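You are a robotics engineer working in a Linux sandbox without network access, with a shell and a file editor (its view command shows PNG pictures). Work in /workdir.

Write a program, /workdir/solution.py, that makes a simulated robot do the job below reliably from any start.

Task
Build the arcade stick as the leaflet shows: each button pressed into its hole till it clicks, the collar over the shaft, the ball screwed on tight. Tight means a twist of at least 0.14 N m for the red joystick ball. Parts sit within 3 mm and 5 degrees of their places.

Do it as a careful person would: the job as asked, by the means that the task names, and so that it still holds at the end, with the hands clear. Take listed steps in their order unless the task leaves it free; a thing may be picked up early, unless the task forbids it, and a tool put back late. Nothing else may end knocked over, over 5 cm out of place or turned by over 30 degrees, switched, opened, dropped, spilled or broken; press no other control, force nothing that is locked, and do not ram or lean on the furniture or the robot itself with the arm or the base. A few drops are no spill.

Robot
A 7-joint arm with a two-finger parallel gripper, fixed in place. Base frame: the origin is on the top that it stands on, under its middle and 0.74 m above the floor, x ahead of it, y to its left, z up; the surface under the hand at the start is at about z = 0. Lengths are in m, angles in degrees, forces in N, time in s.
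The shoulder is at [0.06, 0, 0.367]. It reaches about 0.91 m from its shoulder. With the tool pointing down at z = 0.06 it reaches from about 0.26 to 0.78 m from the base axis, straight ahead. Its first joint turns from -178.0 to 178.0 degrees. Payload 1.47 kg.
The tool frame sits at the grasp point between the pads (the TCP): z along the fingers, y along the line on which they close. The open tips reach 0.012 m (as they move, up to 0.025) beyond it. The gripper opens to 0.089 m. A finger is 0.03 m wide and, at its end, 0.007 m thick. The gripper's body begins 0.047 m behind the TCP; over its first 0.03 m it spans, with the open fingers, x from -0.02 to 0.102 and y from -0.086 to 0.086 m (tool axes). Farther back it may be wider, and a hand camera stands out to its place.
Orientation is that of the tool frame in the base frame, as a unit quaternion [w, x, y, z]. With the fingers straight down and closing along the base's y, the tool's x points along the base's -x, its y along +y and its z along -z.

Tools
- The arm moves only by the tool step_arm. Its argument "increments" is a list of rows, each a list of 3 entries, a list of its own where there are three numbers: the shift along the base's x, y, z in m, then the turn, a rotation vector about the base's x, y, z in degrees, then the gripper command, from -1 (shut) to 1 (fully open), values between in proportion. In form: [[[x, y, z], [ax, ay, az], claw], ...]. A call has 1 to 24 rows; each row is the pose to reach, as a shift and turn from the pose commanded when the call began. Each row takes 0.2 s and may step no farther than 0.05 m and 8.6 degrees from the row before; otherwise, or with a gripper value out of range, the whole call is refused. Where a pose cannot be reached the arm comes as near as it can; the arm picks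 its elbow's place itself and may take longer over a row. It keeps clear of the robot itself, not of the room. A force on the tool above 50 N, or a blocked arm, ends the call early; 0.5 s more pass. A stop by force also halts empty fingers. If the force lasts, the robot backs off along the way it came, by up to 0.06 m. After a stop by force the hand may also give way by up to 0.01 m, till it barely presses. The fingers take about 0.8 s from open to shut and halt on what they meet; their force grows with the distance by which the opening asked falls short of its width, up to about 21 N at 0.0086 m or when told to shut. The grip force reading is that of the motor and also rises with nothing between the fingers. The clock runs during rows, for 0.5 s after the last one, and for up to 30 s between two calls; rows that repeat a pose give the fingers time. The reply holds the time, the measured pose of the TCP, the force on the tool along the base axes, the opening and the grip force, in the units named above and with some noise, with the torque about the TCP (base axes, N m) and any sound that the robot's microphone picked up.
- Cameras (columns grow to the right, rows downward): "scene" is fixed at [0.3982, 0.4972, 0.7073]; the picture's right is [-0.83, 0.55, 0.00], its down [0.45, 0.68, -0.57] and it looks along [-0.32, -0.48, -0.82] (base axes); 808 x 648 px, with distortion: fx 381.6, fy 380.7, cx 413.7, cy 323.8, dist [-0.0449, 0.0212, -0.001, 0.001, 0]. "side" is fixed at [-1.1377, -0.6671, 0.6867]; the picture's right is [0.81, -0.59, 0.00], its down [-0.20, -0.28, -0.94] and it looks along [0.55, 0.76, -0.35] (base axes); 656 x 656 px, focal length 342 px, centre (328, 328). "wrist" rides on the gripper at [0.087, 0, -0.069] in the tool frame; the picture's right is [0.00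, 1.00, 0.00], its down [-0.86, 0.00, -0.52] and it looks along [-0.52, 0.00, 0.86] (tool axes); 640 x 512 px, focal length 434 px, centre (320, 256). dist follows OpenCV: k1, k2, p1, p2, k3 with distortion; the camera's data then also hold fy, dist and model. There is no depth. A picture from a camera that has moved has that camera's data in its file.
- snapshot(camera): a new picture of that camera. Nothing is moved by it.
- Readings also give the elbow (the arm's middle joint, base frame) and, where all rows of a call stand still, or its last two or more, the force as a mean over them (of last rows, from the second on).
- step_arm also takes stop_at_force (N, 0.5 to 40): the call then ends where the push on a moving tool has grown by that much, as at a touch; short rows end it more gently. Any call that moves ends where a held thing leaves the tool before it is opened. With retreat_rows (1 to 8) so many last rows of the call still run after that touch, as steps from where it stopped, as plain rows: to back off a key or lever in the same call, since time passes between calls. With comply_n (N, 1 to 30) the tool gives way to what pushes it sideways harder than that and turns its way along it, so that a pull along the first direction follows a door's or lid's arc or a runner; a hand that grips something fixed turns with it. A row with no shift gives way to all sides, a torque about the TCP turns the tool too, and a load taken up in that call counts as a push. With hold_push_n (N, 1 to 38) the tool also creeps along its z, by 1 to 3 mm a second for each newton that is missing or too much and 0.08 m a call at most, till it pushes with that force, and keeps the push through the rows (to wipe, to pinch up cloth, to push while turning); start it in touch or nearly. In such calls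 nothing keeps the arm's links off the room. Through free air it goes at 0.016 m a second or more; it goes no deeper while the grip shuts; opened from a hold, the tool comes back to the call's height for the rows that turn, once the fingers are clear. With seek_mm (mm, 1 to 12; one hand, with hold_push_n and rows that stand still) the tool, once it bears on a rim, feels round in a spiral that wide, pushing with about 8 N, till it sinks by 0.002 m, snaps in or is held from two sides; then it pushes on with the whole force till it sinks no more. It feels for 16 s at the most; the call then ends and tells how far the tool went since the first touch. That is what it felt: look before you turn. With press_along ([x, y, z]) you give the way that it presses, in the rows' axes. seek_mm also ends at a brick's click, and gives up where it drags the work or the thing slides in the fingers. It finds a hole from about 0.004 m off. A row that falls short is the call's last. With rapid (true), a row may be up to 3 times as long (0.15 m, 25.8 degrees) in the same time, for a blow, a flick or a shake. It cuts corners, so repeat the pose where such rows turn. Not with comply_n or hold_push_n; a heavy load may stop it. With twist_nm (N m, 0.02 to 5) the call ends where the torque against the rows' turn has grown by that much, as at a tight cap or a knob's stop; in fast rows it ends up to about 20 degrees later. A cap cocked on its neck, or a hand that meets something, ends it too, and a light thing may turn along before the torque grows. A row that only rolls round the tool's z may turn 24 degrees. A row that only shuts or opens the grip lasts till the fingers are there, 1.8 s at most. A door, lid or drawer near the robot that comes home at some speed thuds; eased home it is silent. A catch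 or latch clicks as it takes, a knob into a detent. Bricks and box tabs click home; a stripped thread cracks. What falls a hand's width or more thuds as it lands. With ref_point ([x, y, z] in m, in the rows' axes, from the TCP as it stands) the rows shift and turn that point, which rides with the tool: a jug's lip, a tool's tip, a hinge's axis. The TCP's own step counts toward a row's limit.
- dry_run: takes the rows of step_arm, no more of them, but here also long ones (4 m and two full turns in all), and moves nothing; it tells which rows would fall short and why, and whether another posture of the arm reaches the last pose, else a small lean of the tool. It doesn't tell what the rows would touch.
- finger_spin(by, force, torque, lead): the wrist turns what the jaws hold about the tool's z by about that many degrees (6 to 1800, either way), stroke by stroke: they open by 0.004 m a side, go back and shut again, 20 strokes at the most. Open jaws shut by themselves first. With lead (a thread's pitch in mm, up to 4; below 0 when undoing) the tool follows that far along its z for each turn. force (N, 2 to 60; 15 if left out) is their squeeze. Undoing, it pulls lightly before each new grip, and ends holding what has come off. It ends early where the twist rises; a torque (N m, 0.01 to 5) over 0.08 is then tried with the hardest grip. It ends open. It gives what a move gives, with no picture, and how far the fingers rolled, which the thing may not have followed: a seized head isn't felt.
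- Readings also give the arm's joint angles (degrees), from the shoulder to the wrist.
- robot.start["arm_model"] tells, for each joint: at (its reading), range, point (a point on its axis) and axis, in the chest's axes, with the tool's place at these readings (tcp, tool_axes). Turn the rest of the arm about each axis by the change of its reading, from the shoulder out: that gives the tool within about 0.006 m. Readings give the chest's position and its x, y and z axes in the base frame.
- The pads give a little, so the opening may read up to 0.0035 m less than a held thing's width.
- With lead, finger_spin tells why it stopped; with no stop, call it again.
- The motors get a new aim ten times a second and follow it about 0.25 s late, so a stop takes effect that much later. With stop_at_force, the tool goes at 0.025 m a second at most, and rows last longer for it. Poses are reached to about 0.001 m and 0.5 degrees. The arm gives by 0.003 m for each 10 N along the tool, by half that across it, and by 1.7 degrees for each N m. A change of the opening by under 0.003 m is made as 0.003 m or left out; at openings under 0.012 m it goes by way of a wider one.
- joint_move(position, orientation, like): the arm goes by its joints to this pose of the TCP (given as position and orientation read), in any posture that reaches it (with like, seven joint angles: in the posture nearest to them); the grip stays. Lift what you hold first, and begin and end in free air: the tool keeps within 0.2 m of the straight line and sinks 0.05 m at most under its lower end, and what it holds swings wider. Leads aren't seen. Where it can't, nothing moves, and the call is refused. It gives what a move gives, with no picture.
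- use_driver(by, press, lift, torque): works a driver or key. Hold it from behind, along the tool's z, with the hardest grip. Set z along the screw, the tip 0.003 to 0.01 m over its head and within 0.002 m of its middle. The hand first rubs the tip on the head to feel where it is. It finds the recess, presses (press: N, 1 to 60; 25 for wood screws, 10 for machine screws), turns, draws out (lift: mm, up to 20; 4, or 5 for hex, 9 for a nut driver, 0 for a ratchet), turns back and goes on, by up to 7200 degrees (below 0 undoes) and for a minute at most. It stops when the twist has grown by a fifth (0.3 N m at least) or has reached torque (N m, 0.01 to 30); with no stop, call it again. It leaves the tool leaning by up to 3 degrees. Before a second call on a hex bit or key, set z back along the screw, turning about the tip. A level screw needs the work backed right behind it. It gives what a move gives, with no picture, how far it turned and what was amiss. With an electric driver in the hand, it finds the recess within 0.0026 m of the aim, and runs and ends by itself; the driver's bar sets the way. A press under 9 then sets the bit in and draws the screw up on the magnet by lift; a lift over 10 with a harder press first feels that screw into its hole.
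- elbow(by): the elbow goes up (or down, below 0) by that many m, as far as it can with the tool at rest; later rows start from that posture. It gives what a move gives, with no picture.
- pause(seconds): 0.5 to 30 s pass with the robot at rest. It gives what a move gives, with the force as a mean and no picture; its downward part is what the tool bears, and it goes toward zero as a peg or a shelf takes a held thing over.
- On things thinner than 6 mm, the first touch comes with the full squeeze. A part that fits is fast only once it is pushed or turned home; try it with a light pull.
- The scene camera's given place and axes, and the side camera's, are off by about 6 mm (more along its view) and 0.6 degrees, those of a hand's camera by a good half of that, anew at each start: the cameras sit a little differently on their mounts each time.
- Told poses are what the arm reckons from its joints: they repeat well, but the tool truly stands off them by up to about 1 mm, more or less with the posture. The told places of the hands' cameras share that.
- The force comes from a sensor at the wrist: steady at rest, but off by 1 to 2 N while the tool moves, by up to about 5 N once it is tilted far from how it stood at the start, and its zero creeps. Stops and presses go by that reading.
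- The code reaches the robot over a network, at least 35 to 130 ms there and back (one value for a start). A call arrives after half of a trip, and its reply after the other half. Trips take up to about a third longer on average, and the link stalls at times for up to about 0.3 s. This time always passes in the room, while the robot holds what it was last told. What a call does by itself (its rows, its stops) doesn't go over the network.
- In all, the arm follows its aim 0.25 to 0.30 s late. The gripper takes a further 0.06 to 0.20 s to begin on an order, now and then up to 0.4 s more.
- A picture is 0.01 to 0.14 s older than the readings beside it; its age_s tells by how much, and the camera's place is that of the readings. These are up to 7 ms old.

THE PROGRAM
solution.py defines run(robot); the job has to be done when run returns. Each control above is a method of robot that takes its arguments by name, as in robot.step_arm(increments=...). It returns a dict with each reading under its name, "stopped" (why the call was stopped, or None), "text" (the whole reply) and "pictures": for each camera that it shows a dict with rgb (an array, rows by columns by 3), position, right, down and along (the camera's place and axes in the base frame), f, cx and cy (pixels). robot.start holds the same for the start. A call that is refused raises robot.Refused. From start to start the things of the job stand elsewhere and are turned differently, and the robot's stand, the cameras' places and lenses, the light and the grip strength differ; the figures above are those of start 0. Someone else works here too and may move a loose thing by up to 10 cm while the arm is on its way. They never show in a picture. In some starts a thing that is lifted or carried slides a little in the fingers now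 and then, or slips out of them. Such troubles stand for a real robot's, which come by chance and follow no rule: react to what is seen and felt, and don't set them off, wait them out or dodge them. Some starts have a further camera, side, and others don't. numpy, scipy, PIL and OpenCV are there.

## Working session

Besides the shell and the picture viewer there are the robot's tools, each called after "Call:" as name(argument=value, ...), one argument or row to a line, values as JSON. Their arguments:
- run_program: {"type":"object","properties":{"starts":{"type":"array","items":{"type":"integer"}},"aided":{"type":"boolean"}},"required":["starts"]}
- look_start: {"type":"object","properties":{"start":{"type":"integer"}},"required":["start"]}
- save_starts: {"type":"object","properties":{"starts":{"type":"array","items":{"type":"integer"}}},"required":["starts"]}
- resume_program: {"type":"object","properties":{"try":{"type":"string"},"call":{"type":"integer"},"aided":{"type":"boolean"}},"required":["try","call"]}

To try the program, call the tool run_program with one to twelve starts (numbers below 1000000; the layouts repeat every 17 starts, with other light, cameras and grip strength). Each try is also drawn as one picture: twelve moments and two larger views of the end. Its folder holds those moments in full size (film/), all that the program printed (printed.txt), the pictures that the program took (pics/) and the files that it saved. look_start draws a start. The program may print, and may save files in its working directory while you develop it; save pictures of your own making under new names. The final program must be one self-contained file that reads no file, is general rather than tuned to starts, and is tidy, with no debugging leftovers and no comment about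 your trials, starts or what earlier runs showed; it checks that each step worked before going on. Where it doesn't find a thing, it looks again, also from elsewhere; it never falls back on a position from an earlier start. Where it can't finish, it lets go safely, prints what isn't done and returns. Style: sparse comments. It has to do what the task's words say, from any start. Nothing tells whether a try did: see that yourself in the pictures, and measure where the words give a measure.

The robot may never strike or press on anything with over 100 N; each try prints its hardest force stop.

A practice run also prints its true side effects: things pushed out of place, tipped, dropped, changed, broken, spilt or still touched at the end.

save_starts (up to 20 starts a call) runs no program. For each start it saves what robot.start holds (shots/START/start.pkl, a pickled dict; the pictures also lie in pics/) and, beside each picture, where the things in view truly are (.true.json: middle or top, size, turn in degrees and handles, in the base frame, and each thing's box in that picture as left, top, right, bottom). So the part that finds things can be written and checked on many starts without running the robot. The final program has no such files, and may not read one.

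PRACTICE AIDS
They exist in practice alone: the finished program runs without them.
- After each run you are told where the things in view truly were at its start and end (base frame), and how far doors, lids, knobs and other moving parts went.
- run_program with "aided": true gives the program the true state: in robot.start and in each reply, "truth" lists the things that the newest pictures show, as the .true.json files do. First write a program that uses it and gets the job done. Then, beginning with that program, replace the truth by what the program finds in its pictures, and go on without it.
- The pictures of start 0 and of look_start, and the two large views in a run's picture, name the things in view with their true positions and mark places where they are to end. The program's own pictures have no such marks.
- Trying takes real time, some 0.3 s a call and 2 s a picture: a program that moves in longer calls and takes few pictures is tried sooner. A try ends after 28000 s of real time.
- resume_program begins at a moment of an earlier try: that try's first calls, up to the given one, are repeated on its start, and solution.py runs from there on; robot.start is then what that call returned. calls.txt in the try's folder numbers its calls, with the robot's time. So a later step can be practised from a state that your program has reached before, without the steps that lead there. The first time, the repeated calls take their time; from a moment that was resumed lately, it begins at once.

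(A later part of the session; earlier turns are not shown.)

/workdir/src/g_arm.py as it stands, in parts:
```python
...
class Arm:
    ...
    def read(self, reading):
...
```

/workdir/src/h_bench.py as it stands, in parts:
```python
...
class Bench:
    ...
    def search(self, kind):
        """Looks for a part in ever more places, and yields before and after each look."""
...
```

Call:
run_program(
  starts=[100,101,102,103,104,105,106,107,108,109,110,111],
)

```text
start 100: the program ran to its end; ended at 493 s after 242 calls; force stops 0; side effects: none; picture: runs/018_start100/film.png
truly, at the start (base frame, m): arcade stick case middle [0.253, -0.141, 0.041], turned -155.0 degrees; white dust collar middle [0.477, -0.054, 0.013], turned -135.0 degrees; red joystick ball middle [0.528, -0.003, 0.022], turned -135.0 degrees; large red snap-in button middle [0.45, 0.075, 0.02], turned -135.0 degrees; large blue snap-in button middle [0.438, -0.015, 0.02], turned -135.0 degrees; large green snap-in button middle [0.075, -0.3, 0.02], turned -135.0 degrees; large red snap-in button middle [0.399, 0.024, 0.02], turned -135.0 degrees; large blue snap-in button middle [0.489, 0.036, 0.02], turned -135.0 degrees; large green snap-in button middle [0.024, -0.351, 0.02], turned -135.0 degrees; small yellow snap-in button middle [0.114, -0.339, 0.02], turned -135.0 degrees; small white snap-in button middle [0.091, -0.392, 0.02], turned -2.0 degrees; arcade stick leaflet middle [0.394, -0.373, 0.133], turned -140.0 degrees; stick parts tray middle [0.463, 0.011, 0.007], turned -135.0 degrees
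truly, at the end (base frame, m): arcade stick case middle [0.253, -0.141, 0.041], turned -155.0 degrees; white dust collar middle [0.326, -0.095, 0.057], turned -146.0 degrees; red joystick ball middle [0.326, -0.095, 0.092], turned -147.0 degrees; large red snap-in button middle [0.204, -0.168, 0.042], turned -146.0 degrees; large blue snap-in button middle [0.145, -0.145, 0.042], turned 15.0 degrees; large green snap-in button middle [0.186, -0.128, 0.042], turned -112.0 degrees; large red snap-in button middle [0.222, -0.101, 0.042], turned 128.0 degrees; large blue snap-in button middle [0.24, -0.141, 0.042], turned -175.0 degrees; large green snap-in button middle [0.163, -0.185, 0.042], turned -149.0 degrees; small yellow snap-in button middle [0.226, -0.215, 0.042], turned -98.0 degrees; small white snap-in button middle [0.186, -0.234, 0.042], turned 21.0 degrees; stick parts tray middle [0.463, 0.01, 0.007], turned -135.0 degrees; arcade stick leaflet middle [0.394, -0.373, 0.133], turned -140.0 degrees; button tray middle [0.088, -0.364, 0.006], turned -135.0 degrees; yellow t-shirt middle [0.613, 0.189, 0.032], its own corners (two of the hem, then the upper outer ends) [[0.665, 0.248, 0.001], [0.62, 0.191, 0.001], [0.508, 0.224, 0.001], [0.706, 0.174, 0.001]], the middle of its top edge [0.538, 0.146, 0.005], 20% lying open
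done
real 815 s, cpu 31 s

start 101: the program ran to its end; ended at 731 s after 377 calls; force stops 0; side effects: none; picture: runs/018_start101/film.png
truly, at the start (base frame, m): arcade stick case middle [0.442, 0.017, 0.041], turned -149.0 degrees; white dust collar middle [0.653, 0.123, 0.013], turned -135.0 degrees; red joystick ball middle [0.704, 0.174, 0.022], turned -135.0 degrees; large red snap-in button middle [0.627, 0.252, 0.02], turned -135.0 degrees; large blue snap-in button middle [0.615, 0.162, 0.02], turned -135.0 degrees; large green snap-in button middle [0.252, -0.123, 0.02], turned -135.0 degrees; large red snap-in button middle [0.576, 0.201, 0.02], turned -135.0 degrees; large blue snap-in button middle [0.665, 0.213, 0.02], turned -135.0 degrees; large green snap-in button middle [0.201, -0.174, 0.02], turned -135.0 degrees; small yellow snap-in button middle [0.287, -0.245, 0.02], turned 115.0 degrees; small white snap-in button middle [0.32, -0.189, 0.02], turned 118.0 degrees
truly, at the end (base frame, m): arcade stick case middle [0.442, 0.017, 0.041], turned -148.0 degrees; white dust collar middle [0.508, 0.072, 0.057], turned -140.0 degrees; red joystick ball middle [0.508, 0.072, 0.092], turned 24.0 degrees; large red snap-in button middle [0.406, 0.053, 0.042], turned -155.0 degrees; large blue snap-in button middle [0.335, 0.001, 0.042], turned -150.0 degrees; large green snap-in button middle [0.374, 0.022, 0.042], turned -98.0 degrees; large red snap-in button middle [0.397, -0.016, 0.042], turned -160.0 degrees; large blue snap-in button middle [0.429, 0.016, 0.042], turned -165.0 degrees; large green snap-in button middle [0.358, -0.037, 0.042], turned -61.0 degrees; small yellow snap-in button middle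 [0.424, -0.06, 0.042], turned 157.0 degrees; small white snap-in button middle [0.386, -0.083, 0.042], turned 134.0 degrees; stick parts tray middle [0.64, 0.187, 0.007], turned -135.0 degrees; arcade stick leaflet middle [0.637, -0.195, 0.133], turned -136.0 degrees; button tray middle [0.265, -0.187, 0.006], turned -135.0 degrees; yellow t-shirt middle [0.789, 0.366, 0.032], its own corners (two of the hem, then the upper outer ends) [[0.842, 0.425, 0.001], [0.797, 0.368, 0.001], [0.685, 0.401, 0.001], [0.882, 0.35, 0.001]], the middle of its top edge [0.714, 0.322, 0.005], 20% lying open
ball: the thread didn't take
ball: the thread didn't take
done
real 1149 s, cpu 91 s

start 102: the program ran to its end; ended at 495 s after 251 calls; force stops 0; side effects: none; picture: runs/018_start102/film.png
truly, at the start (base frame, m): arcade stick case middle [0.327, -0.028, 0.041], turned -133.0 degrees; white dust collar middle [0.547, 0.088, 0.013], turned -135.0 degrees; red joystick ball middle [0.598, 0.138, 0.022], turned -135.0 degrees; large red snap-in button middle [0.52, 0.216, 0.02], turned -135.0 degrees; large blue snap-in button middle [0.508, 0.126, 0.02], turned -135.0 degrees; large green snap-in button middle [0.137, -0.165, 0.02], turned -122.0 degrees; large red snap-in button middle [0.47, 0.165, 0.02], turned -135.0 degrees; large blue snap-in button middle [0.559, 0.177, 0.02], turned -135.0 degrees; large green snap-in button middle [0.098, -0.225, 0.02], turned -122.0 degrees; small yellow snap-in button middle [0.183, -0.194, 0.02], turned -122.0 degrees; small white snap-in button middle [0.191, -0.257, 0.02], turned 84.0 degrees; arcade stick leaflet middle [0.55, -0.174, 0.133], turned -130.0 degrees; stick parts tray middle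 [0.534, 0.152, 0.007], turned -135.0 degrees; button tray middle [0.164, -0.224, 0.006], turned -122.0 degrees
truly, at the end (base frame, m): arcade stick case middle [0.327, -0.028, 0.041], turned -132.0 degrees; white dust collar middle [0.375, 0.043, 0.057], turned -136.0 degrees; red joystick ball middle [0.375, 0.043, 0.092], turned -139.0 degrees; large red snap-in button middle [0.292, -0.072, 0.042], turned -173.0 degrees; large blue snap-in button middle [0.228, -0.074, 0.042], turned 126.0 degrees; large green snap-in button middle [0.259, -0.042, 0.042], turned 14.0 degrees; large red snap-in button middle [0.282, -0.003, 0.042], turned -160.0 degrees; large blue snap-in button middle [0.314, -0.033, 0.042], turned -168.0 degrees; large green snap-in button middle [0.261, -0.103, 0.042], turned -77.0 degrees; small yellow snap-in button middle [0.33, -0.107, 0.042], turned -98.0 degrees; small white snap-in button middle [0.3, -0.14, 0.042], turned 115.0 degrees; stick parts tray middle [0.534, 0.152, 0.007], turned -135.0 degrees; arcade stick leaflet middle [0.55, -0.174, 0.133], turned -130.0 degrees; button tray middle [0.164, -0.224, 0.006], turned -122.0 degrees
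done
real 815 s, cpu 32 s

start 103: the program ran to its end; ended at 470 s after 246 calls; force stops 0; side effects: none; picture: runs/018_start103/film.png
truly, at the start (base frame, m): arcade stick case middle [0.299, -0.219, 0.041], turned -130.0 degrees; white dust collar middle [0.465, -0.064, 0.013], turned -133.0 degrees; red joystick ball middle [0.514, -0.012, 0.022], turned -133.0 degrees; large red snap-in button middle [0.435, 0.064, 0.02], turned -133.0 degrees; large blue snap-in button middle [0.425, -0.026, 0.02], turned -133.0 degrees; large green snap-in button middle [0.089, -0.315, 0.02], turned -137.0 degrees; large red snap-in button middle [0.385, 0.012, 0.02], turned -133.0 degrees; large blue snap-in button middle [0.474, 0.026, 0.02], turned -133.0 degrees; large green snap-in button middle [0.036, -0.364, 0.02], turned -137.0 degrees; small yellow snap-in button middle [0.134, -0.399, 0.02], turned -57.0 degrees; small white snap-in button middle [0.074, -0.405, 0.02], turned -137.0 degrees; arcade stick leaflet middle [0.5, -0.336, 0.133], turned -135.0 degrees; button tray middle [0.1, -0.38, 0.006], turned -137.0 degrees
truly, at the end (base frame, m): arcade stick case middle [0.299, -0.219, 0.041], turned -130.0 degrees; white dust collar middle [0.344, -0.146, 0.057], turned -149.0 degrees; red joystick ball middle [0.344, -0.146, 0.092], turned -111.0 degrees; large red snap-in button middle [0.266, -0.264, 0.042], turned 161.0 degrees; large blue snap-in button middle [0.202, -0.268, 0.042], turned 168.0 degrees; large green snap-in button middle [0.232, -0.236, 0.042], turned -108.0 degrees; large red snap-in button middle [0.253, -0.196, 0.042], turned 178.0 degrees; large blue snap-in button middle [0.286, -0.224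, 0.042], turned 179.0 degrees; large green snap-in button middle [0.236, -0.296, 0.042], turned -103.0 degrees; small yellow snap-in button middle [0.305, -0.298, 0.042], turned -30.0 degrees; small white snap-in button middle [0.277, -0.331, 0.042], turned -111.0 degrees; arcade stick leaflet middle [0.5, -0.336, 0.133], turned -135.0 degrees; stick parts tray middle [0.45, 0.0, 0.007], turned -134.0 degrees; button tray middle [0.1, -0.38, 0.006], turned -137.0 degrees
done
real 801 s, cpu 34 s

start 104: the program ran to its end; ended at 664 s after 336 calls; force stops 0; side effects: none; picture: runs/018_start104/film.png
truly, at the start (base frame, m): arcade stick case middle [0.265, 0.003, 0.041], turned -103.0 degrees; white dust collar middle [0.374, 0.252, 0.013], turned -91.0 degrees; red joystick ball middle [0.375, 0.324, 0.022], turned -91.0 degrees; large red snap-in button middle [0.265, 0.326, 0.02], turned -91.0 degrees; large blue snap-in button middle [0.319, 0.253, 0.02], turned -91.0 degrees; large green snap-in button middle [0.265, -0.209, 0.02], turned -90.0 degrees; large red snap-in button middle [0.264, 0.254, 0.02], turned -91.0 degrees; large blue snap-in button middle [0.32, 0.325, 0.02], turned -91.0 degrees; large green snap-in button middle [0.265, -0.281, 0.02], turned -90.0 degrees; small yellow snap-in button middle [0.372, -0.275, 0.02], turned 2.0 degrees; small white snap-in button middle [0.32, -0.281, 0.02], turned -90.0 degrees; arcade stick leaflet middle [0.543, -0.022, 0.133], turned -87.0 degrees; button tray middle [0.32, -0.245, 0.006], turned -90.0 degrees; stick parts tray middle [0.319, 0.289, 0.007], turned -91.0 degrees
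truly, at the end (base frame, m): arcade stick case middle [0.265, 0.004, 0.041], turned -103.0 degrees; white dust collar middle [0.273, 0.089, 0.057], turned -107.0 degrees; red joystick ball middle [0.273, 0.089, 0.092], turned -97.0 degrees; large red snap-in button middle [0.256, -0.052, 0.042], turned -85.0 degrees; large blue snap-in button middle [0.201, -0.084, 0.042], turned -88.0 degrees; large green snap-in button middle [0.213, -0.042, 0.042], turned -13.0 degrees; large red snap-in button middle [0.214, 0.003, 0.042], turned -23.0 degrees; large blue snap-in button middle [0.256, -0.007, 0.042], turned -149.0 degrees; large green snap-in button middle [0.244, -0.094, 0.042], turned -1.0 degrees; small yellow snap-in button middle [0.307, -0.064, 0.042], turned 30.0 degrees; small white snap-in button middle [0.297, -0.107, 0.042], turned -70.0 degrees; stick parts tray middle [0.319, 0.289, 0.007], turned -91.0 degrees; arcade stick leaflet middle [0.543, -0.022, 0.133], turned -87.0 degrees; button tray middle [0.32, -0.245, 0.006], turned -90.0 degrees
white button: the white part isn't where it was
red button: the hand didn't get there (stopped in row 10: the held thing left the tool; the commanded pose is now the measured one)
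done
real 1056 s, cpu 91 s

start 105: the program ran to its end; ended at 657 s after 349 calls; force stops 0; side effects: none; picture: runs/018_start105/film.png
truly, at the start (base frame, m): arcade stick case middle [0.295, 0.209, 0.041], turned -85.0 degrees; white dust collar middle [0.375, 0.449, 0.013], turned -90.0 degrees; red joystick ball middle [0.375, 0.521, 0.022], turned -90.0 degrees; large red snap-in button middle [0.265, 0.521, 0.02], turned -90.0 degrees; large blue snap-in button middle [0.32, 0.449, 0.02], turned -90.0 degrees; large green snap-in button middle [0.271, -0.008, 0.02], turned -92.0 degrees; large red snap-in button middle [0.265, 0.449, 0.02], turned -90.0 degrees; large blue snap-in button middle [0.32, 0.521, 0.02], turned -90.0 degrees; large green snap-in button middle [0.268, -0.08, 0.02], turned -92.0 degrees; small yellow snap-in button middle [0.374, -0.1, 0.02], turned -156.0 degrees; small white snap-in button middle [0.362, -0.031, 0.02], turned 87.0 degrees; stick parts tray middle [0.32, 0.485, 0.007], turned -90.0 degrees; arcade stick leaflet middle [0.553, 0.208, 0.133], turned -91.0 degrees
truly, at the end (base frame, m): arcade stick case middle [0.295, 0.209, 0.041], turned -85.0 degrees; white dust collar middle [0.277, 0.293, 0.057], turned -92.0 degrees; red joystick ball middle [0.276, 0.293, 0.092], turned -109.0 degrees; large red snap-in button middle [0.304, 0.154, 0.042], turned -122.0 degrees; large blue snap-in button middle [0.261, 0.106, 0.042], turned -128.0 degrees; large green snap-in button middle [0.26, 0.15, 0.042], turned -49.0 degrees; large red snap-in button middle [0.246, 0.193, 0.042], turned -114.0 degrees; large blue snap-in button middle [0.29, 0.197, 0.042], turned 166.0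 degrees; large green snap-in button middle [0.305, 0.109, 0.042], turned -54.0 degrees; small yellow snap-in button middle [0.355, 0.158, 0.042], turned -112.0 degrees; small white snap-in button middle [0.359, 0.114, 0.042], turned 107.0 degrees; stick parts tray middle [0.32, 0.485, 0.007], turned -90.0 degrees; arcade stick leaflet middle [0.553, 0.208, 0.133], turned -91.0 degrees; button tray middle [0.324, -0.046, 0.006], turned -92.0 degrees
blue button: the blue part didn't come up
blue button: the hand didn't get there (stopped in row 16: the held thing left the tool; the commanded pose is now the measured one)
done
real 1092 s, cpu 101 s

start 106: the program ran to its end; ended at 511 s after 264 calls; force stops 0; side effects: none; picture: runs/018_start106/film.png
truly, at the start (base frame, m): arcade stick case middle [0.283, 0.212, 0.041], turned -105.0 degrees; white dust collar middle [0.374, 0.472, 0.013], turned -89.0 degrees; red joystick ball middle [0.373, 0.544, 0.022], turned -89.0 degrees; large red snap-in button middle [0.263, 0.543, 0.02], turned -89.0 degrees; large blue snap-in button middle [0.319, 0.472, 0.02], turned -89.0 degrees; large green snap-in button middle [0.27, -0.021, 0.02], turned -80.0 degrees; large red snap-in button middle [0.264, 0.471, 0.02], turned -89.0 degrees; large blue snap-in button middle [0.318, 0.544, 0.02], turned -89.0 degrees; large green snap-in button middle [0.282, -0.092, 0.02], turned -80.0 degrees; small yellow snap-in button middle [0.37, -0.006, 0.02], turned 61.0 degrees; small white snap-in button middle [0.336, -0.083, 0.02], turned -80.0 degrees; button tray middle [0.33, -0.047, 0.006], turned -80.0 degrees; arcade stick leaflet middle [0.584, 0.224, 0.133], turned -88.0 degrees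; mug middle [0.59, -0.33, 0.048], turned -50.0 degrees
truly, at the end (base frame, m): arcade stick case middle [0.283, 0.212, 0.041], turned -105.0 degrees; white dust collar middle [0.293, 0.296, 0.057], turned -94.0 degrees; red joystick ball middle [0.293, 0.297, 0.092], turned -162.0 degrees; large red snap-in button middle [0.231, 0.213, 0.042], turned -108.0 degrees; large blue snap-in button middle [0.216, 0.126, 0.042], turned -114.0 degrees; large green snap-in button middle [0.259, 0.114, 0.042], turned -48.0 degrees; large red snap-in button middle [0.272, 0.156, 0.042], turned -119.0 degrees; large blue snap-in button middle [0.274, 0.201, 0.042], turned -94.0 degrees; large green snap-in button middle [0.229, 0.168, 0.042], turned -17.0 degrees; small yellow snap-in button middle [0.322, 0.143, 0.042], turned 85.0 degrees; small white snap-in button middle [0.311, 0.1, 0.042], turned -41.0 degrees; stick parts tray middle [0.319, 0.508, 0.007], turned -89.0 degrees; arcade stick leaflet middle [0.584, 0.224, 0.133], turned -88.0 degrees; button tray middle [0.33, -0.047, 0.006], turned -80.0 degrees
ball: the thread didn't take
done
real 868 s, cpu 33 s

start 107: the program ran to its end; ended at 511 s after 248 calls; force stops 0; side effects: none; picture: runs/018_start107/film.png
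truly, at the start (base frame, m): arcade stick case middle [0.258, -0.146, 0.041], turned -128.0 degrees; white dust collar middle [0.477, -0.054, 0.013], turned -135.0 degrees; red joystick ball middle [0.528, -0.003, 0.022], turned -135.0 degrees; large red snap-in button middle [0.45, 0.075, 0.02], turned -135.0 degrees; large blue snap-in button middle [0.438, -0.015, 0.02], turned -135.0 degrees; large green snap-in button middle [0.093, -0.299, 0.02], turned -140.0 degrees; large red snap-in button middle [0.399, 0.024, 0.02], turned -135.0 degrees; large blue snap-in button middle [0.489, 0.036, 0.02], turned -135.0 degrees; large green snap-in button middle [0.1, -0.432, 0.02], turned 116.0 degrees; small yellow snap-in button middle [0.128, -0.341, 0.02], turned -140.0 degrees; small white snap-in button middle [0.073, -0.387, 0.02], turned -140.0 degrees; arcade stick leaflet middle [0.404, -0.377, 0.133], turned -137.0 degrees; stick parts tray middle [0.463, 0.011, 0.007], turned -135.0 degrees
truly, at the end (base frame, m): arcade stick case middle [0.259, -0.146, 0.041], turned -128.0 degrees; white dust collar middle [0.302, -0.072, 0.057], turned -144.0 degrees; red joystick ball middle [0.302, -0.072, 0.092], turned -136.0 degrees; large red snap-in button middle [0.227, -0.193, 0.042], turned 164.0 degrees; large blue snap-in button middle [0.164, -0.199, 0.042], turned 143.0 degrees; large green snap-in button middle [0.193, -0.165, 0.042], turned -81.0 degrees; large red snap-in button middle [0.212, -0.125, 0.042], turned 170.0 degrees; large blue snap-in button middle [0.246, -0.152, 0.042], turned 174.0 degrees; large green snap-in button middle [0.198, -0.226, 0.042], turned 135.0 degrees; small yellow snap-in button middle [0.268, -0.225,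 0.042], turned -113.0 degrees; small white snap-in button middle [0.241, -0.259, 0.042], turned -108.0 degrees; stick parts tray middle [0.463, 0.011, 0.007], turned -135.0 degrees; arcade stick leaflet middle [0.404, -0.377, 0.133], turned -137.0 degrees; button tray middle [0.101, -0.364, 0.006], turned -140.0 degrees; yellow t-shirt middle [0.613, 0.189, 0.032], its own corners (two of the hem, then the upper outer ends) [[0.665, 0.248, 0.001], [0.62, 0.191, 0.001], [0.508, 0.224, 0.001], [0.706, 0.174, 0.001]], the middle of its top edge [0.538, 0.146, 0.005], 20% lying open
done
real 860 s, cpu 32 s

start 108: the program ran to its end; ended at 546 s after 293 calls; force stops 0; side effects: none; picture: runs/018_start108/film.png
truly, at the start (base frame, m): arcade stick case middle [0.263, 0.177, 0.041], turned -83.0 degrees; white dust collar middle [0.321, 0.386, 0.013], turned -91.0 degrees; red joystick ball middle [0.322, 0.458, 0.022], turned -91.0 degrees; large red snap-in button middle [0.212, 0.46, 0.02], turned -91.0 degrees; large blue snap-in button middle [0.266, 0.387, 0.02], turned -91.0 degrees; large green snap-in button middle [0.212, -0.081, 0.02], turned -81.0 degrees; large red snap-in button middle [0.211, 0.388, 0.02], turned -91.0 degrees; large blue snap-in button middle [0.267, 0.459, 0.02], turned -91.0 degrees; large green snap-in button middle [0.223, -0.152, 0.02], turned -81.0 degrees; small yellow snap-in button middle [0.296, -0.056, 0.02], turned -80.0 degrees; small white snap-in button middle [0.315, -0.133, 0.02], turned 88.0 degrees; arcade stick leaflet middle [0.512, 0.181, 0.133], turned -92.0 degrees; stick parts tray middle [0.266, 0.423, 0.007], turned -91.0 degrees
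truly, at the end (base frame, m): arcade stick case middle [0.263, 0.177, 0.041], turned -83.0 degrees; white dust collar middle [0.242, 0.26, 0.057], turned -90.0 degrees; red joystick ball middle [0.241, 0.26, 0.092], turned -90.0 degrees; large red snap-in button middle [0.274, 0.122, 0.042], turned -140.0 degrees; large blue snap-in button middle [0.233, 0.073, 0.042], turned -116.0 degrees; large green snap-in button middle [0.23, 0.117, 0.042], turned -9.0 degrees; large red snap-in button middle [0.215, 0.159, 0.042], turned -117.0 degrees; large blue snap-in button middle [0.259, 0.165, 0.042], turned -116.0 degrees; large green snap-in button middle [0.277, 0.078, 0.042], turned 31.0 degrees; small yellow snap-in button middle [0.325, 0.128, 0.042], turned -54.0 degrees; small white snap-in button middle [0.33, 0.084, 0.042], turned 130.0 degrees; stick parts tray middle [0.266, 0.423, 0.007], turned -91.0 degrees; arcade stick leaflet middle [0.512, 0.181, 0.133], turned -92.0 degrees; button tray middle [0.272, -0.108, 0.006], turned -81.0 degrees; yellow t-shirt middle [0.249, 0.667, 0.032], its own corners (two of the hem, then the upper outer ends) [[0.244, 0.746, 0.001], [0.253, 0.674, 0.001], [0.151, 0.618, 0.001], [0.326, 0.722, 0.001]], the middle of its top edge [0.227, 0.583, 0.005], 20% lying open
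green button: the hand didn't get there (stopped in row 1: the arm was blocked (arm near the robot's body); the commanded pose is now the measured one)
green button: the fingers met something
done
real 897 s, cpu 39 s

start 109: the program ran to its end; ended at 474 s after 248 calls; force stops 0; side effects: none; picture: runs/018_start109/film.png
truly, at the start (base frame, m): arcade stick case middle [0.302, 0.04, 0.041], turned -95.0 degrees; white dust collar middle [0.327, 0.301, 0.013], turned -87.0 degrees; red joystick ball middle [0.324, 0.373, 0.022], turned -87.0 degrees; large red snap-in button middle [0.214, 0.368, 0.02], turned -87.0 degrees; large blue snap-in button middle [0.272, 0.298, 0.02], turned -87.0 degrees; large green snap-in button middle [0.223, -0.183, 0.02], turned -94.0 degrees; large red snap-in button middle [0.217, 0.296, 0.02], turned -87.0 degrees; large blue snap-in button middle [0.269, 0.37, 0.02], turned -87.0 degrees; large green snap-in button middle [0.218, -0.255, 0.02], turned -94.0 degrees; small yellow snap-in button middle [0.278, -0.187, 0.02], turned -94.0 degrees; small white snap-in button middle [0.287, -0.236, 0.02], turned 71.0 degrees; arcade stick leaflet middle [0.517, 0.128, 0.133], turned -91.0 degrees; stick parts tray middle [0.271, 0.334, 0.007], turned -87.0 degrees; yellow filament spool middle [0.53, 0.601, 0.09], turned -105.0 degrees; black filament spool middle [0.53, 0.605, 0.03], turned -65.0 degrees; yellow t-shirt middle [0.249, 0.567, 0.032], its own corners (two of the hem, then the upper outer ends) [[0.245, 0.646, 0.001], [0.253, 0.574, 0.001], [0.151, 0.518, 0.001], [0.326, 0.622, 0.001]], the middle of its top edge [0.227, 0.483, 0.005], 20% lying open
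truly, at the end (base frame, m): arcade stick case middle [0.302, 0.041, 0.041], turned -95.0 degrees; white dust collar middle [0.298, 0.127, 0.057], turned -107.0 degrees; red joystick ball middle [0.298, 0.127, 0.092], turned -106.0 degrees; large red snap-in button middle [0.301, -0.015, 0.042], turned -158.0 degrees; large blue snap-in button middle [0.251, -0.055, 0.042], turned 162.0 degrees; large green snap-in button middle [0.257, -0.011, 0.042], turned -24.0 degrees; large red snap-in button middle [0.251, 0.034, 0.042], turned -152.0 degrees; large blue snap-in button middle [0.295, 0.03, 0.042], turned -142.0 degrees; large green snap-in button middle [0.295, -0.059, 0.042], turned -51.0 degrees; small yellow snap-in button middle [0.353, -0.02, 0.042], turned -62.0 degrees; small white snap-in button middle [0.349, -0.064, 0.042], turned 96.0 degrees; arcade stick leaflet middle [0.517, 0.128, 0.133], turned -91.0 degrees; stick parts tray middle [0.271, 0.334, 0.007], turned -87.0 degrees; button tray middle [0.275, -0.222, 0.006], turned -94.0 degrees
done
real 799 s, cpu 34 s

start 110: the program ran to its end; ended at 589 s after 314 calls; force stops 0; side effects: none; picture: runs/018_start110/film.png
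truly, at the start (base frame, m): arcade stick case middle [0.279, 0.23, 0.041], turned -109.0 degrees; white dust collar middle [0.329, 0.468, 0.013], turned -87.0 degrees; red joystick ball middle [0.325, 0.539, 0.022], turned -87.0 degrees; large red snap-in button middle [0.215, 0.534, 0.02], turned -87.0 degrees; large blue snap-in button middle [0.274, 0.465, 0.02], turned -87.0 degrees; large green snap-in button middle [0.221, -0.001, 0.02], turned -93.0 degrees; large red snap-in button middle [0.219, 0.462, 0.02], turned -87.0 degrees; large blue snap-in button middle [0.27, 0.537, 0.02], turned -87.0 degrees; large green snap-in button middle [0.217, -0.073, 0.02], turned -93.0 degrees; small yellow snap-in button middle [0.328, -0.037, 0.02], turned 137.0 degrees; small white snap-in button middle [0.319, -0.099, 0.02], turned 96.0 degrees; arcade stick leaflet middle [0.536, 0.207, 0.133], turned -88.0 degrees; button tray middle [0.274, -0.041, 0.006], turned -93.0 degrees
truly, at the end (base frame, m): arcade stick case middle [0.279, 0.23, 0.041], turned -109.0 degrees; white dust collar middle [0.296, 0.314, 0.057], turned -92.0 degrees; red joystick ball middle [0.296, 0.314, 0.092], turned -118.0 degrees; large red snap-in button middle [0.228, 0.235, 0.042], turned -101.0 degrees; large blue snap-in button middle [0.207, 0.149, 0.042], turned -102.0 degrees; large green snap-in button middle [0.248, 0.135, 0.042], turned -16.0 degrees; large red snap-in button middle [0.265, 0.175, 0.042], turned -108.0 degrees; large blue snap-in button middle [0.27, 0.22, 0.042], turned -129.0 degrees; large green snap-in button middle [0.223, 0.19, 0.042], turned 8.0 degrees; small yellow snap-in button middle [0.314, 0.158, 0.042], turned 172.0 degrees; small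 white snap-in button middle [0.299, 0.117, 0.042], turned 152.0 degrees; stick parts tray middle [0.272, 0.501, 0.007], turned -87.0 degrees; arcade stick leaflet middle [0.536, 0.207, 0.133], turned -88.0 degrees; button tray middle [0.274, -0.041, 0.006], turned -93.0 degrees; yellow t-shirt middle [0.249, 0.717, 0.032], its own corners (two of the hem, then the upper outer ends) [[0.245, 0.796, 0.001], [0.253, 0.724, 0.001], [0.151, 0.668, 0.001], [0.326, 0.772, 0.001]], the middle of its top edge [0.227, 0.633, 0.005], 20% lying open
blue button: the blue part doesn't go in
blue button: the blue part doesn't go in
collar: the hand didn't get there (stopped in row 4: the held thing left the tool; the commanded pose is now the measured one)
done
real 990 s, cpu 60 s

start 111: the program ran to its end; ended at 497 s after 252 calls; force stops 0; side effects: none; picture: runs/018_start111/film.png
truly, at the start (base frame, m): arcade stick case middle [0.356, 0.23, 0.041], turned -91.0 degrees; white dust collar middle [0.378, 0.455, 0.013], turned -86.0 degrees; red joystick ball middle [0.374, 0.527, 0.022], turned -86.0 degrees; large red snap-in button middle [0.264, 0.52, 0.02], turned -86.0 degrees; large blue snap-in button middle [0.323, 0.452, 0.02], turned -86.0 degrees; large green snap-in button middle [0.28, 0.012, 0.02], turned -100.0 degrees; large red snap-in button middle [0.268, 0.448, 0.02], turned -86.0 degrees; large blue snap-in button middle [0.319, 0.523, 0.02], turned -86.0 degrees; large green snap-in button middle [0.268, -0.059, 0.02], turned -100.0 degrees; small yellow snap-in button middle [0.377, -0.065, 0.02], turned -31.0 degrees; small white snap-in button middle [0.322, -0.069, 0.02], turned -100.0 degrees; stick parts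 tray middle [0.321, 0.488, 0.007], turned -86.0 degrees; yellow t-shirt middle [0.299, 0.717, 0.032], its own corners (two of the hem, then the upper outer ends) [[0.294, 0.796, 0.001], [0.303, 0.724, 0.001], [0.201, 0.668, 0.001], [0.376, 0.772, 0.001]], the middle of its top edge [0.277, 0.633, 0.005], 20% lying open
truly, at the end (base frame, m): arcade stick case middle [0.356, 0.23, 0.041], turned -91.0 degrees; white dust collar middle [0.346, 0.316, 0.057], turned -94.0 degrees; red joystick ball middle [0.345, 0.315, 0.092], turned -92.0 degrees; large red snap-in button middle [0.358, 0.174, 0.042], turned -122.0 degrees; large green snap-in button middle [0.355, 0.13, 0.042], turned -80.0 degrees; large red snap-in button middle [0.305, 0.219, 0.042], turned -108.0 degrees; large blue snap-in button middle [0.349, 0.218, 0.042], turned -103.0 degrees; large green snap-in button middle [0.314, 0.175, 0.042], turned -57.0 degrees; small yellow snap-in button middle [0.41, 0.173, 0.042], turned 5.0 degrees; small white snap-in button middle [0.409, 0.129, 0.042], turned -66.0 degrees; stick parts tray middle [0.321, 0.488, 0.007], turned -86.0 degrees; arcade stick leaflet middle [0.582, 0.209, 0.133], turned -88.0 degrees; button tray middle [0.328, -0.033, 0.006], turned -100.0 degrees; yellow t-shirt middle [0.299, 0.717, 0.032], its own corners (two of the hem, then the upper outer ends) [[0.294, 0.796, 0.001], [0.303, 0.724, 0.001], [0.201, 0.668, 0.001], [0.376, 0.772, 0.001]], the middle of its top edge [0.277, 0.633, 0.005], 20% lying open
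done
real 821 s, cpu 32 s
```

```bash
cd /workdir && ls runs/018_start111 runs/018_start111/film | head -40; for s in 101 106; do echo == $s; l=$(grep -n ">> start_thread" runs/018_start$s/trace.txt | head -1 | cut -d: -f1); tail -n +$((l-14)) runs/018_start$s/trace.txt | sed 's/np.float64//g; s/array//g' | grep -v -E "fit_case|approach|stance|scan" | cut -c1-200 | head -48; done
```

```text
runs/018_start111:
calls.txt
film
film.png
meta.pkl
pics
printed.txt
solution.py
trace.txt

runs/018_start111/film:
00_0s.png
01_19s.png
02_47s.png
03_63s.png
04_85s.png
05_112s.png
06_141s.png
07_180s.png
08_229s.png
09_270s.png
10_338s.png
11_497s.png
== 101
223 step_ 7  t=305.0 [706.8 171.4 120. ] F [-0.3 -0.1 -0.2] Tz -0.01 w=50.7 J [13, 53, 1, 70, -1, 55, -39]  
224 snap wrist #53
      fit_part ball [703.6 171.9   2.6] [0. 0.] 1.00 (0.004, 0.004, 0.002, 0)
      fit_part ball [704.5 173.1   5. ] [ 0. -0.] 0.93 (0.004, 0.004, 0, 0)
225 step_ 2  t=306.4 [704.2 174.1  85.8] F [-0.4  0.  -0.1] Tz -0.01 w=50.7 J [14, 56, 1, 71, -1, 51, -39]  
226 step_ 6 {'stop_at_force': 6} t=309.1 [705.1 172.7  37.8] F [-0.1 -0.1 -0.1] Tz -0.01 w=50.7 J [14, 62, 1, 69, -1, 48, -39]  
227 snap wrist #54
      fit_part ball [704.1 173.2   4.3] [0. 0.] 0.98 (0.004, 0.004, 0.002, 0)
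      fit_part ball [704.5 173.8   5. ] [ 0. -0.] 0.93 (0.004, 0.004, 0, 0)
228 step_ 2  t=310.3 [704.4 174.9  38.2] F [-0.3 -0.3 -0.4] Tz -0.01 w=50.7 J [14, 62, 1, 69, -1, 48, -38]  
229 step_ 1  t=312.1 [704.4 174.8  38.2] F [-0.4 -0.2 -0.2] Tz 0.0 w=34.0 J [14, 62, 1, 69, -1, 48, -38]  
230 step_ 4  t=313.5 [704.2 174.9  53.7] F [-0.4  0.1 -0.6] Tz -0.02 w=34.0 J [14, 60, 1, 70, -1, 49, -38]  
>> start_thread
>> hover (-0.085, -0.012) 0.083 1.5707963267948966
232 step_ 15  t=317.3 [508.5  70.8 126.7] F [-0.3  0.  -0.4] Tz -0.01 w=34.0 J [7, 17, 1, 132, 0, 30, -40]  
233 snap wrist #55
>> see_held
      fit_part ball [508.4  69.8  94.1] [0.1 0.3] 0.95 (0.0002, 0.001, 0.003, 0.003)
      held [-0.2  0.3 33. ] [-0. -0.]
      search_case (([445.,  15.]), 213, 0.84)
234 step_ 4  t=319.6 [508.2  71.6 119.3] F [-0.5  0.1 -0.4] Tz -0.01 w=34.0 J [8, 18, 1, 132, 0, 28, -39]  
235 snap wrist #56
>> see_held
      fit_part ball [508.2  70.7  86.3] [ 0.  -0.4] 0.95 (0.0002, 0.001, 0.003, 0.003)
      held [-0.1 -0.1 33. ] [0. 0.]
236 step_ 2  t=320.9 [509.1  70.7 120.3] F [-0.4  0.1 -0.6] Tz -0.01 w=34.0 J [8, 18, 0, 132, 0, 29, -38]  
237 step_ 10 {'stop_at_force': 3} t=322.9 [509.3  70.9 115.7] F [-0.5  0.2  0.2] Tz -0.01 w=34.0 J [8, 19, 0, 131, -1, 28, -38] stopped in row 7: the force on the tool changed by as much as was asked;
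238 step_ 14  t=326.3 [509.1  70.1 115.8] F [ 1.7 -2.2 -0.6] Tz -0.01 w=34.0 J [24, 20, -14, 131, 10, 29, 42]  
239 step_ 11 {'stop_at_force': 3} t=329.1 [508.6  70.7 120. ] F [-0.4 -0.1 -0.8] Tz -0.02 w=34.0 J [24, 19, -14, 131, 10, 29, 42]  
!! start_thread the thread didn't take
>> recover ball False
240 step_ 3  t=330.4 [508.6  70.5 140.2] F [-0.3 -0.1 -0.9] Tz -0.01 w=34.0 J [24, 16, -15, 131, 8, 32, 44]  
>> regain_case
242 step_ 5  t=332.1 [442.   16.7 189.3] F [-0.2  0.  -0.8] Tz -0.02 w=34.0 J [22, -3, -20, 145, -2, 37, 46]  
243 snap wrist #57
>> start_thread
>> hover (-0.085, -0.012) 0.083 1.5707963267948966
245 step_ 7  t=334.6 [509.8  70.1 127.6] F [-0.4  0.  -0.6] Tz -0.01 w=34.0 J [22, 18, -13, 131, 8, 30, 24]  
246 snap wrist #58
>> see_held
      fit_part ball [509.5  69.4  94. ] [-0.  -0.1] 1.00 (0.0002, 0.001, 0.003, 0.003)
      held [-0.2  0.3 33.7] [0. 0.]
      search_case (([443.,  15.]), 212, 0.82)
247 step_ 4  t=336.8 [509.2  70.5 120.4] F [-0.4  0.  -0.4] Tz -0.02 w=34.0 J [22, 19, -13, 132, 8, 29, 23]  
248 snap wrist #59
>> see_held
      fit_part ball [509.  70.  87.] [-0.  -0.1] 0.97 (0.0002, 0.001, 0.003, 0.003)
      held [-0.1  0.3 33.6] [0. 0.]
== 106
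221 step_ 8  t=306.8 [378.  548.9 119.7] F [-0.1  0.4 -0.4] Tz 0.0 w=50.7 J [44, 48, 20, 83, -19, 51, -29]  
222 snap wrist #53
      fit_part ball [372.3 542.7   2.8] [ 0. -0.] 1.00 (0.004, 0.004, 0.002, 0)
      fit_part ball [372.3 544.1   5. ] [ 0. -0.] 0.95 (0.004, 0.004, 0, 0)
223 step_ 2  t=308.2 [372.5 544.4  86.6] F [ 0.1  0.4 -0.2] Tz 0.0 w=50.7 J [45, 50, 19, 85, -20, 47, -28]  
224 step_ 6 {'stop_at_force': 6} t=310.9 [372.2 543.7  38.4] F [-0.4  0.1 -0.2] Tz 0.01 w=50.7 J [46, 56, 17, 84, -21, 42, -27]  
225 snap wrist #54
      fit_part ball [372.5 544.2   4.6] [0. 0.] 0.98 (0.004, 0.004, 0.002, 0)
      fit_part ball [372.5 544.6   5. ] [0. 0.] 1.00 (0.004, 0.004, 0, 0)
226 step_ 2  t=312.2 [373.7 544.5  37.4] F [ 0.1  0.2 -0.1] Tz 0.01 w=50.7 J [46, 56, 17, 83, -22, 43, -27]  
227 step_ 1  t=314.0 [373.6 544.6  37.4] F [-0.1  0.3  0. ] Tz 0.0 w=33.9 J [46, 56, 17, 83, -22, 43, -27]  
228 step_ 4  t=315.5 [373.5 544.6  53.4] F [-0.2  0.3 -0.7] Tz 0.0 w=33.9 J [46, 54, 18, 84, -21, 44, -27]  
>> start_thread
>> hover (-0.085, -0.012) 0.083 1.5707963267948966
230 step_ 17  t=319.7 [293.2 297.  126.6] F [ 0.2  0.3 -0.5] Tz 0.01 w=33.9 J [25, 7, 25, 148, -8, 25, -34]  
231 snap wrist #55
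>> see_held
      fit_part ball [292.5 297.2  94.8] [ 0.3 -0. ] 0.97 (0.0002, 0.001, 0.003, 0.003)
      held [ 0.  -0.2 31.7] [-0.3 -0.1]
      search_case (([283., 213.]), 255, 0.82)
232 step_ 4  t=321.8 [293.5 297.3 118.6] F [-0.3 -0.3 -0.4] Tz 0.01 w=33.9 J [25, 9, 24, 148, -10, 23, -32]  
233 snap wrist #56
>> see_held
      fit_part ball [292.4 297.6  86.9] [ 0.3 -0. ] 0.90 (0.0002, 0.001, 0.003, 0.003)
      held [ 0.1 -0.3 31.6] [-0.3 -0.1]
      search_case (([283., 213.]), 255, 0.79)
234 step_ 2  t=323.6 [294.3 296.6 118.5] F [-0.4  0.2 -0.3] Tz 0.0 w=33.9 J [25, 9, 24, 147, -10, 24, -31]  
235 step_ 10 {'stop_at_force': 3} t=325.5 [293.7 296.6 114.6] F [ 0.1 -0.2  0.3] Tz 0.01 w=33.9 J [26, 10, 24, 147, -11, 24, -31] stopped in row 6: the force on the tool changed by as much as was aske
236 step_ 14  t=328.9 [293.9 296.4 114.7] F [-0.1  0.2  0.2] Tz 0.01 w=33.9 J [37, 9, 12, 147, -4, 23, 52]  
237 step_ 11 {'stop_at_force': (3.2)} t=331.8 [293.5 296.1 119. ] F [-0.3  0.3 -0.7] Tz 0.01 w=33.5 J [37, 8, 13, 147, -3, 24, 52]  
!! start_thread the thread didn't take
>> recover ball False
238 step_ 3  t=333.0 [293.7 296.3 139.5] F [-0.1  0.1 -0.6] Tz 0.0 w=33.5 J [37, 4, 13, 147, -1, 28, 50]  
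>> regain_case
240 step_ 5  t=334.8 [282.4 212.1 189.8] F [-0.5  0.1 -0.3] Tz 0.01 w=33.5 J [34, -17, 10, 160, 5, 37, 41]  
241 snap wrist #57
>> start_thread
>> hover (-0.085, -0.012) 0.083 1.5707963267948966
243 step_ 7  t=337.3 [294.  296.5 125.7] F [-0.4  0.  -0.4] Tz 0.0 w=33.5 J [37, 7, 13, 147, -4, 25, 33]  
244 snap wrist #58
>> see_held
      fit_part ball [293.  296.9  93.3] [-0.2 -0.2] 1.00 (0.0002, 0.001, 0.003, 0.003)
      held [-0.  -0.1 32.2] [-0.3 -0.1]
245 step_ 4  t=339.1 [294.4 297.3 119.2] F [-0.3 -0.1 -0.5] Tz 0.0 w=33.5 J [37, 8, 13, 147, -4, 23, 32]  
246 snap wrist #59
>> see_held
      fit_part ball [293.1 297.7  87.2] [0.3 0.1] 0.92 (0.0002, 0.001, 0.003, 0.003)
      held [ 0.   0.1 32.2] [-0.3 -0.1]
```

View /workdir/runs/018_start111/film.png

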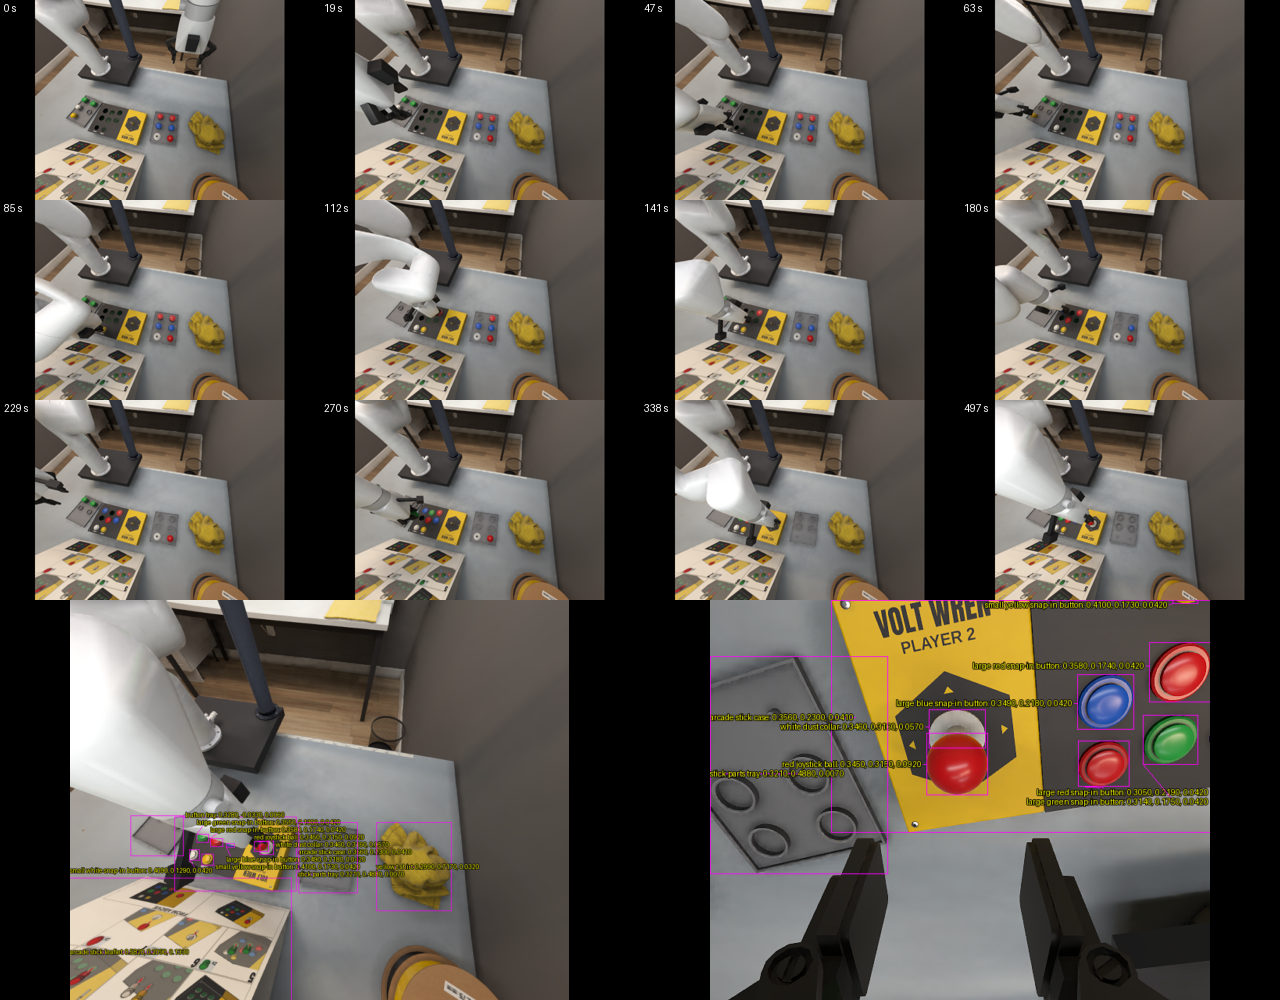

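```bash
cd /workdir && cat > t_thread.py <<'EOF'
import glob,re,sys,numpy as np
for f in sorted(glob.glob('runs/01[2-9]*/trace.txt')+glob.glob('runs/0[2-9]*/trace.txt')):
    L=open(f).read().split('\n')
    if not re.search(sys.argv[1],f): continue
    held=None; fallen=False
    for i,l in enumerate(L):
        if l.strip().startswith('held'): held=[float(x) for x in re.findall(r'-?\d+\.?\d*',l)]
        if 'examined ball' in l: fallen=True
        if re.match(r"\d+ step_ 10 \{'stop_at_force': 3\}",l) and 'step_' in L[i+1] and 'stop_at_force' in L[i+2]:
            def p(l):
                m=re.search(r't=[\d.]+ \[(.*?)\] F \[(.*?)\] Tz (\S+) w=(\S+)',l); return np.array(m[1].split(),float),np.array(m[2].split(),float),float(m[4])
            a,b,c=p(l),p(L[i+1]),p(L[i+2])
            ok='!!' not in L[i+3]
            row=re.search(r'row (\d+)',l)
            print(f[5:-10].ljust(14),'OK ' if ok else 'BAD','fallen' if fallen else '      ','row',row and row[1],'foot %.1f -> %.1f -> %.1f'%(a[0][2]-held[2],b[0][2]-held[2],c[0][2]-held[2]),'F',a[1],b[1],c[1],'dxy',np.round(b[0][:2]-a[0][:2],1),'w',a[2],c[2])
EOF
python3 t_thread.py '01[28]'; python3 t_thread.py '01[3-7]' | grep -v fallen
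```

```text
012_start0     OK         row 7 foot 81.5 -> 81.3 -> 81.3 F [ 0.3  0.1 -0.1] [-0.2  0.1  0. ] [-0.1 -0.1 -0.1] dxy [ 0.1 -0.3] w 34.8 34.8
012_start12    BAD        row 8 foot 81.8 -> 81.7 -> 86.2 F [-0.3  0.1 -0.5] [ 0.  -0.5 -0.8] [-0.2 -0.3 -1. ] dxy [-0.3  0.5] w 33.6 33.6
012_start12    BAD        row 8 foot 82.0 -> 81.9 -> 87.1 F [-0.2  0.   0.2] [-0.2 -0.2 -0.9] [-0.5 -0.3 -1.1] dxy [1.  0.5] w 33.6 33.6
012_start12    BAD        row 8 foot 81.9 -> 82.0 -> 87.0 F [-0.1  0.2  0.2] [ 0.   0.1 -0.6] [-0.2  0.  -1. ] dxy [1.7 0.9] w 33.6 33.6
012_start12    BAD        row 8 foot 82.3 -> 82.4 -> 86.7 F [-0.3  0.   0. ] [ 0.2  0.4 -0.6] [ 0.  -0.1 -1.2] dxy [2.  0.5] w 33.6 33.6
012_start12    BAD        row 7 foot 82.3 -> 82.3 -> 87.2 F [-0.2  0.5 -0.3] [-0.6  0.2 -0.4] [-0.1  0.1 -1. ] dxy [1.1 0.4] w 33.6 33.6
012_start13    OK         row 8 foot 81.1 -> 80.8 -> 80.8 F [-0.2 -0.4  0.3] [-0.6  2.7 -0.5] [-0.8  0.5 -0.1] dxy [0.4 0.3] w 34.3 34.3
012_start14    OK         row 6 foot 83.7 -> 83.5 -> 83.5 F [ 1.6 -0.8 -8.4] [-1.5  4.2 -6.9] [-2.2  0.2  0.2] dxy [0.5 0.7] w 34.0 34.0
012_start15    OK         row 7 foot 80.9 -> 80.6 -> 80.6 F [-1.4  1.   1.9] [-2.3  1.5  0.7] [-1.1  0.2  0.6] dxy [ 0.2 -0.2] w 34.3 34.3
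012_start16    OK         row 8 foot 81.2 -> 80.9 -> 80.9 F [ 0.7 -0.3 -0.6] [-0.5  0.   0. ] [-0.6 -0.2 -0.5] dxy [ 0. -1.] w 34.0 34.0
012_start2     OK         row 7 foot 80.8 -> 80.5 -> 80.5 F [ 0.  -2.4  1.2] [-1.2  3.   0.4] [-1.   0.2  0.7] dxy [0.1 0.4] w 34.4 34.4
012_start3     OK         row 8 foot 81.4 -> 81.1 -> 81.1 F [0.2 0.  0.9] [0.7 0.4 0.5] [0.4 0.6 0.5] dxy [-0.2  0.8] w 34.8 34.8
012_start4     OK         row 8 foot 80.9 -> 80.6 -> 80.6 F [-0.9 -0.2  0.2] [-1.9  2.2 -1.2] [-0.7  0.2 -0.6] dxy [-1.   0.8] w 34.1 34.1
012_start5     OK         row 7 foot 81.1 -> 80.9 -> 80.9 F [-0.9 -1.6  3.7] [-2.2  1.3 -3.1] [-3.2  1.8  0.5] dxy [ 0.2 -0.1] w 34.4 34.4
012_start8     OK         row 6 foot 81.2 -> 80.9 -> 80.9 F [-1.7 -0.3  0. ] [-2.  -3.1  1.8] [-1.7 -2.4  0.4] dxy [-0.1  0. ] w 34.4 34.4
018_start100   OK         row 8 foot 81.6 -> 81.3 -> 81.3 F [-0.1  0.2 -0.1] [ 0.1  0.2 -0.3] [-0.1  0.1 -0.3] dxy [0.3 0.1] w 34.4 34.4
018_start101   BAD        row 7 foot 82.7 -> 82.8 -> 87.0 F [-0.5  0.2  0.2] [ 1.7 -2.2 -0.6] [-0.4 -0.1 -0.8] dxy [-0.2 -0.8] w 34.0 34.0
018_start101   OK         row 7 foot 82.7 -> 82.6 -> 86.9 F [-0.3 -0.1 -0.1] [-0.3  0.1 -0.1] [-0.5 -0.1 -0.8] dxy [ 0.2 -0.3] w 34.0 34.0
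018_start101   OK  fallen row 7 foot 81.3 -> 81.0 -> 81.0 F [ 0.9  0.2 -2.3] [-5.1 -0.7  1.7] [-3.1 -0.5 -0.8] dxy [-0.6 -0.7] w 34.4 34.4
018_start102   OK         row 7 foot 81.8 -> 81.4 -> 81.4 F [ 1.3  0.5 -3. ] [-1.7 -2.4 -1.7] [-0.7 -0.3 -0.5] dxy [-0.4 -1.1] w 34.8 34.8
018_start103   OK         row 7 foot 81.2 -> 80.9 -> 80.9 F [ 0.5  0.8 -0.3] [ 0.2  0.2 -3.8] [-0.3  0.3 -0.9] dxy [-0.2  0.1] w 34.5 34.5
018_start104   OK         row 7 foot 81.3 -> 80.9 -> 80.9 F [ 0.9  0.1 -4.1] [-3.2  3.2  1.1] [-2.7  3.3 -0.2] dxy [-0.1  1.1] w 34.6 34.6
018_start105   OK         row 6 foot 81.7 -> 81.4 -> 81.4 F [-0.6  0.6 -0.8] [ 0.1 -0.3  0.1] [ 0.3 -1.5  0.3] dxy [0.  0.1] w 34.5 34.5
018_start106   BAD        row 6 foot 83.0 -> 83.1 -> 87.4 F [ 0.1 -0.2  0.3] [-0.1  0.2  0.2] [-0.3  0.3 -0.7] dxy [ 0.2 -0.2] w 33.9 33.5
018_start106   OK         row 7 foot 81.6 -> 81.5 -> 81.5 F [-0.7  0.1 -0.2] [-0.4  0.4 -0.3] [-0.3  0.4 -0.2] dxy [-0.7 -0.8] w 33.5 33.5
018_start107   OK         row 6 foot 81.5 -> 81.2 -> 81.2 F [-1.4  1.2 -2.6] [ 0.7  0.8 -8. ] [-0.4  0.7 -0.9] dxy [ 0.7 -0.1] w 34.4 34.4
018_start108   OK         row 7 foot 81.5 -> 81.0 -> 81.0 F [-0.8 -0.7  0.1] [ 0.4  2.2 -0.5] [ 0.2  2.1 -0.7] dxy [0.7 1.7] w 34.4 34.4
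018_start109   OK         row 7 foot 81.3 -> 81.0 -> 81.0 F [ 0.7 -0.2  0. ] [-2.8  3.2  0. ] [-0.2  0.2 -0.5] dxy [ 0.  -0.2] w 34.4 34.4
018_start110   OK         row 6 foot 81.8 -> 81.7 -> 81.7 F [ 0.5  0.8 -2.6] [ 0.1  0.5 -3.1] [-0.6 -0.4 -0.3] dxy [0.4 0. ] w 34.0 34.0
018_start111   OK         row 7 foot 81.7 -> 81.5 -> 81.5 F [0.4 0.6 0.3] [-0.2  0.2 -0.3] [ 0.2  0.2 -0.4] dxy [0.2 0. ] w 34.5 34.5
```

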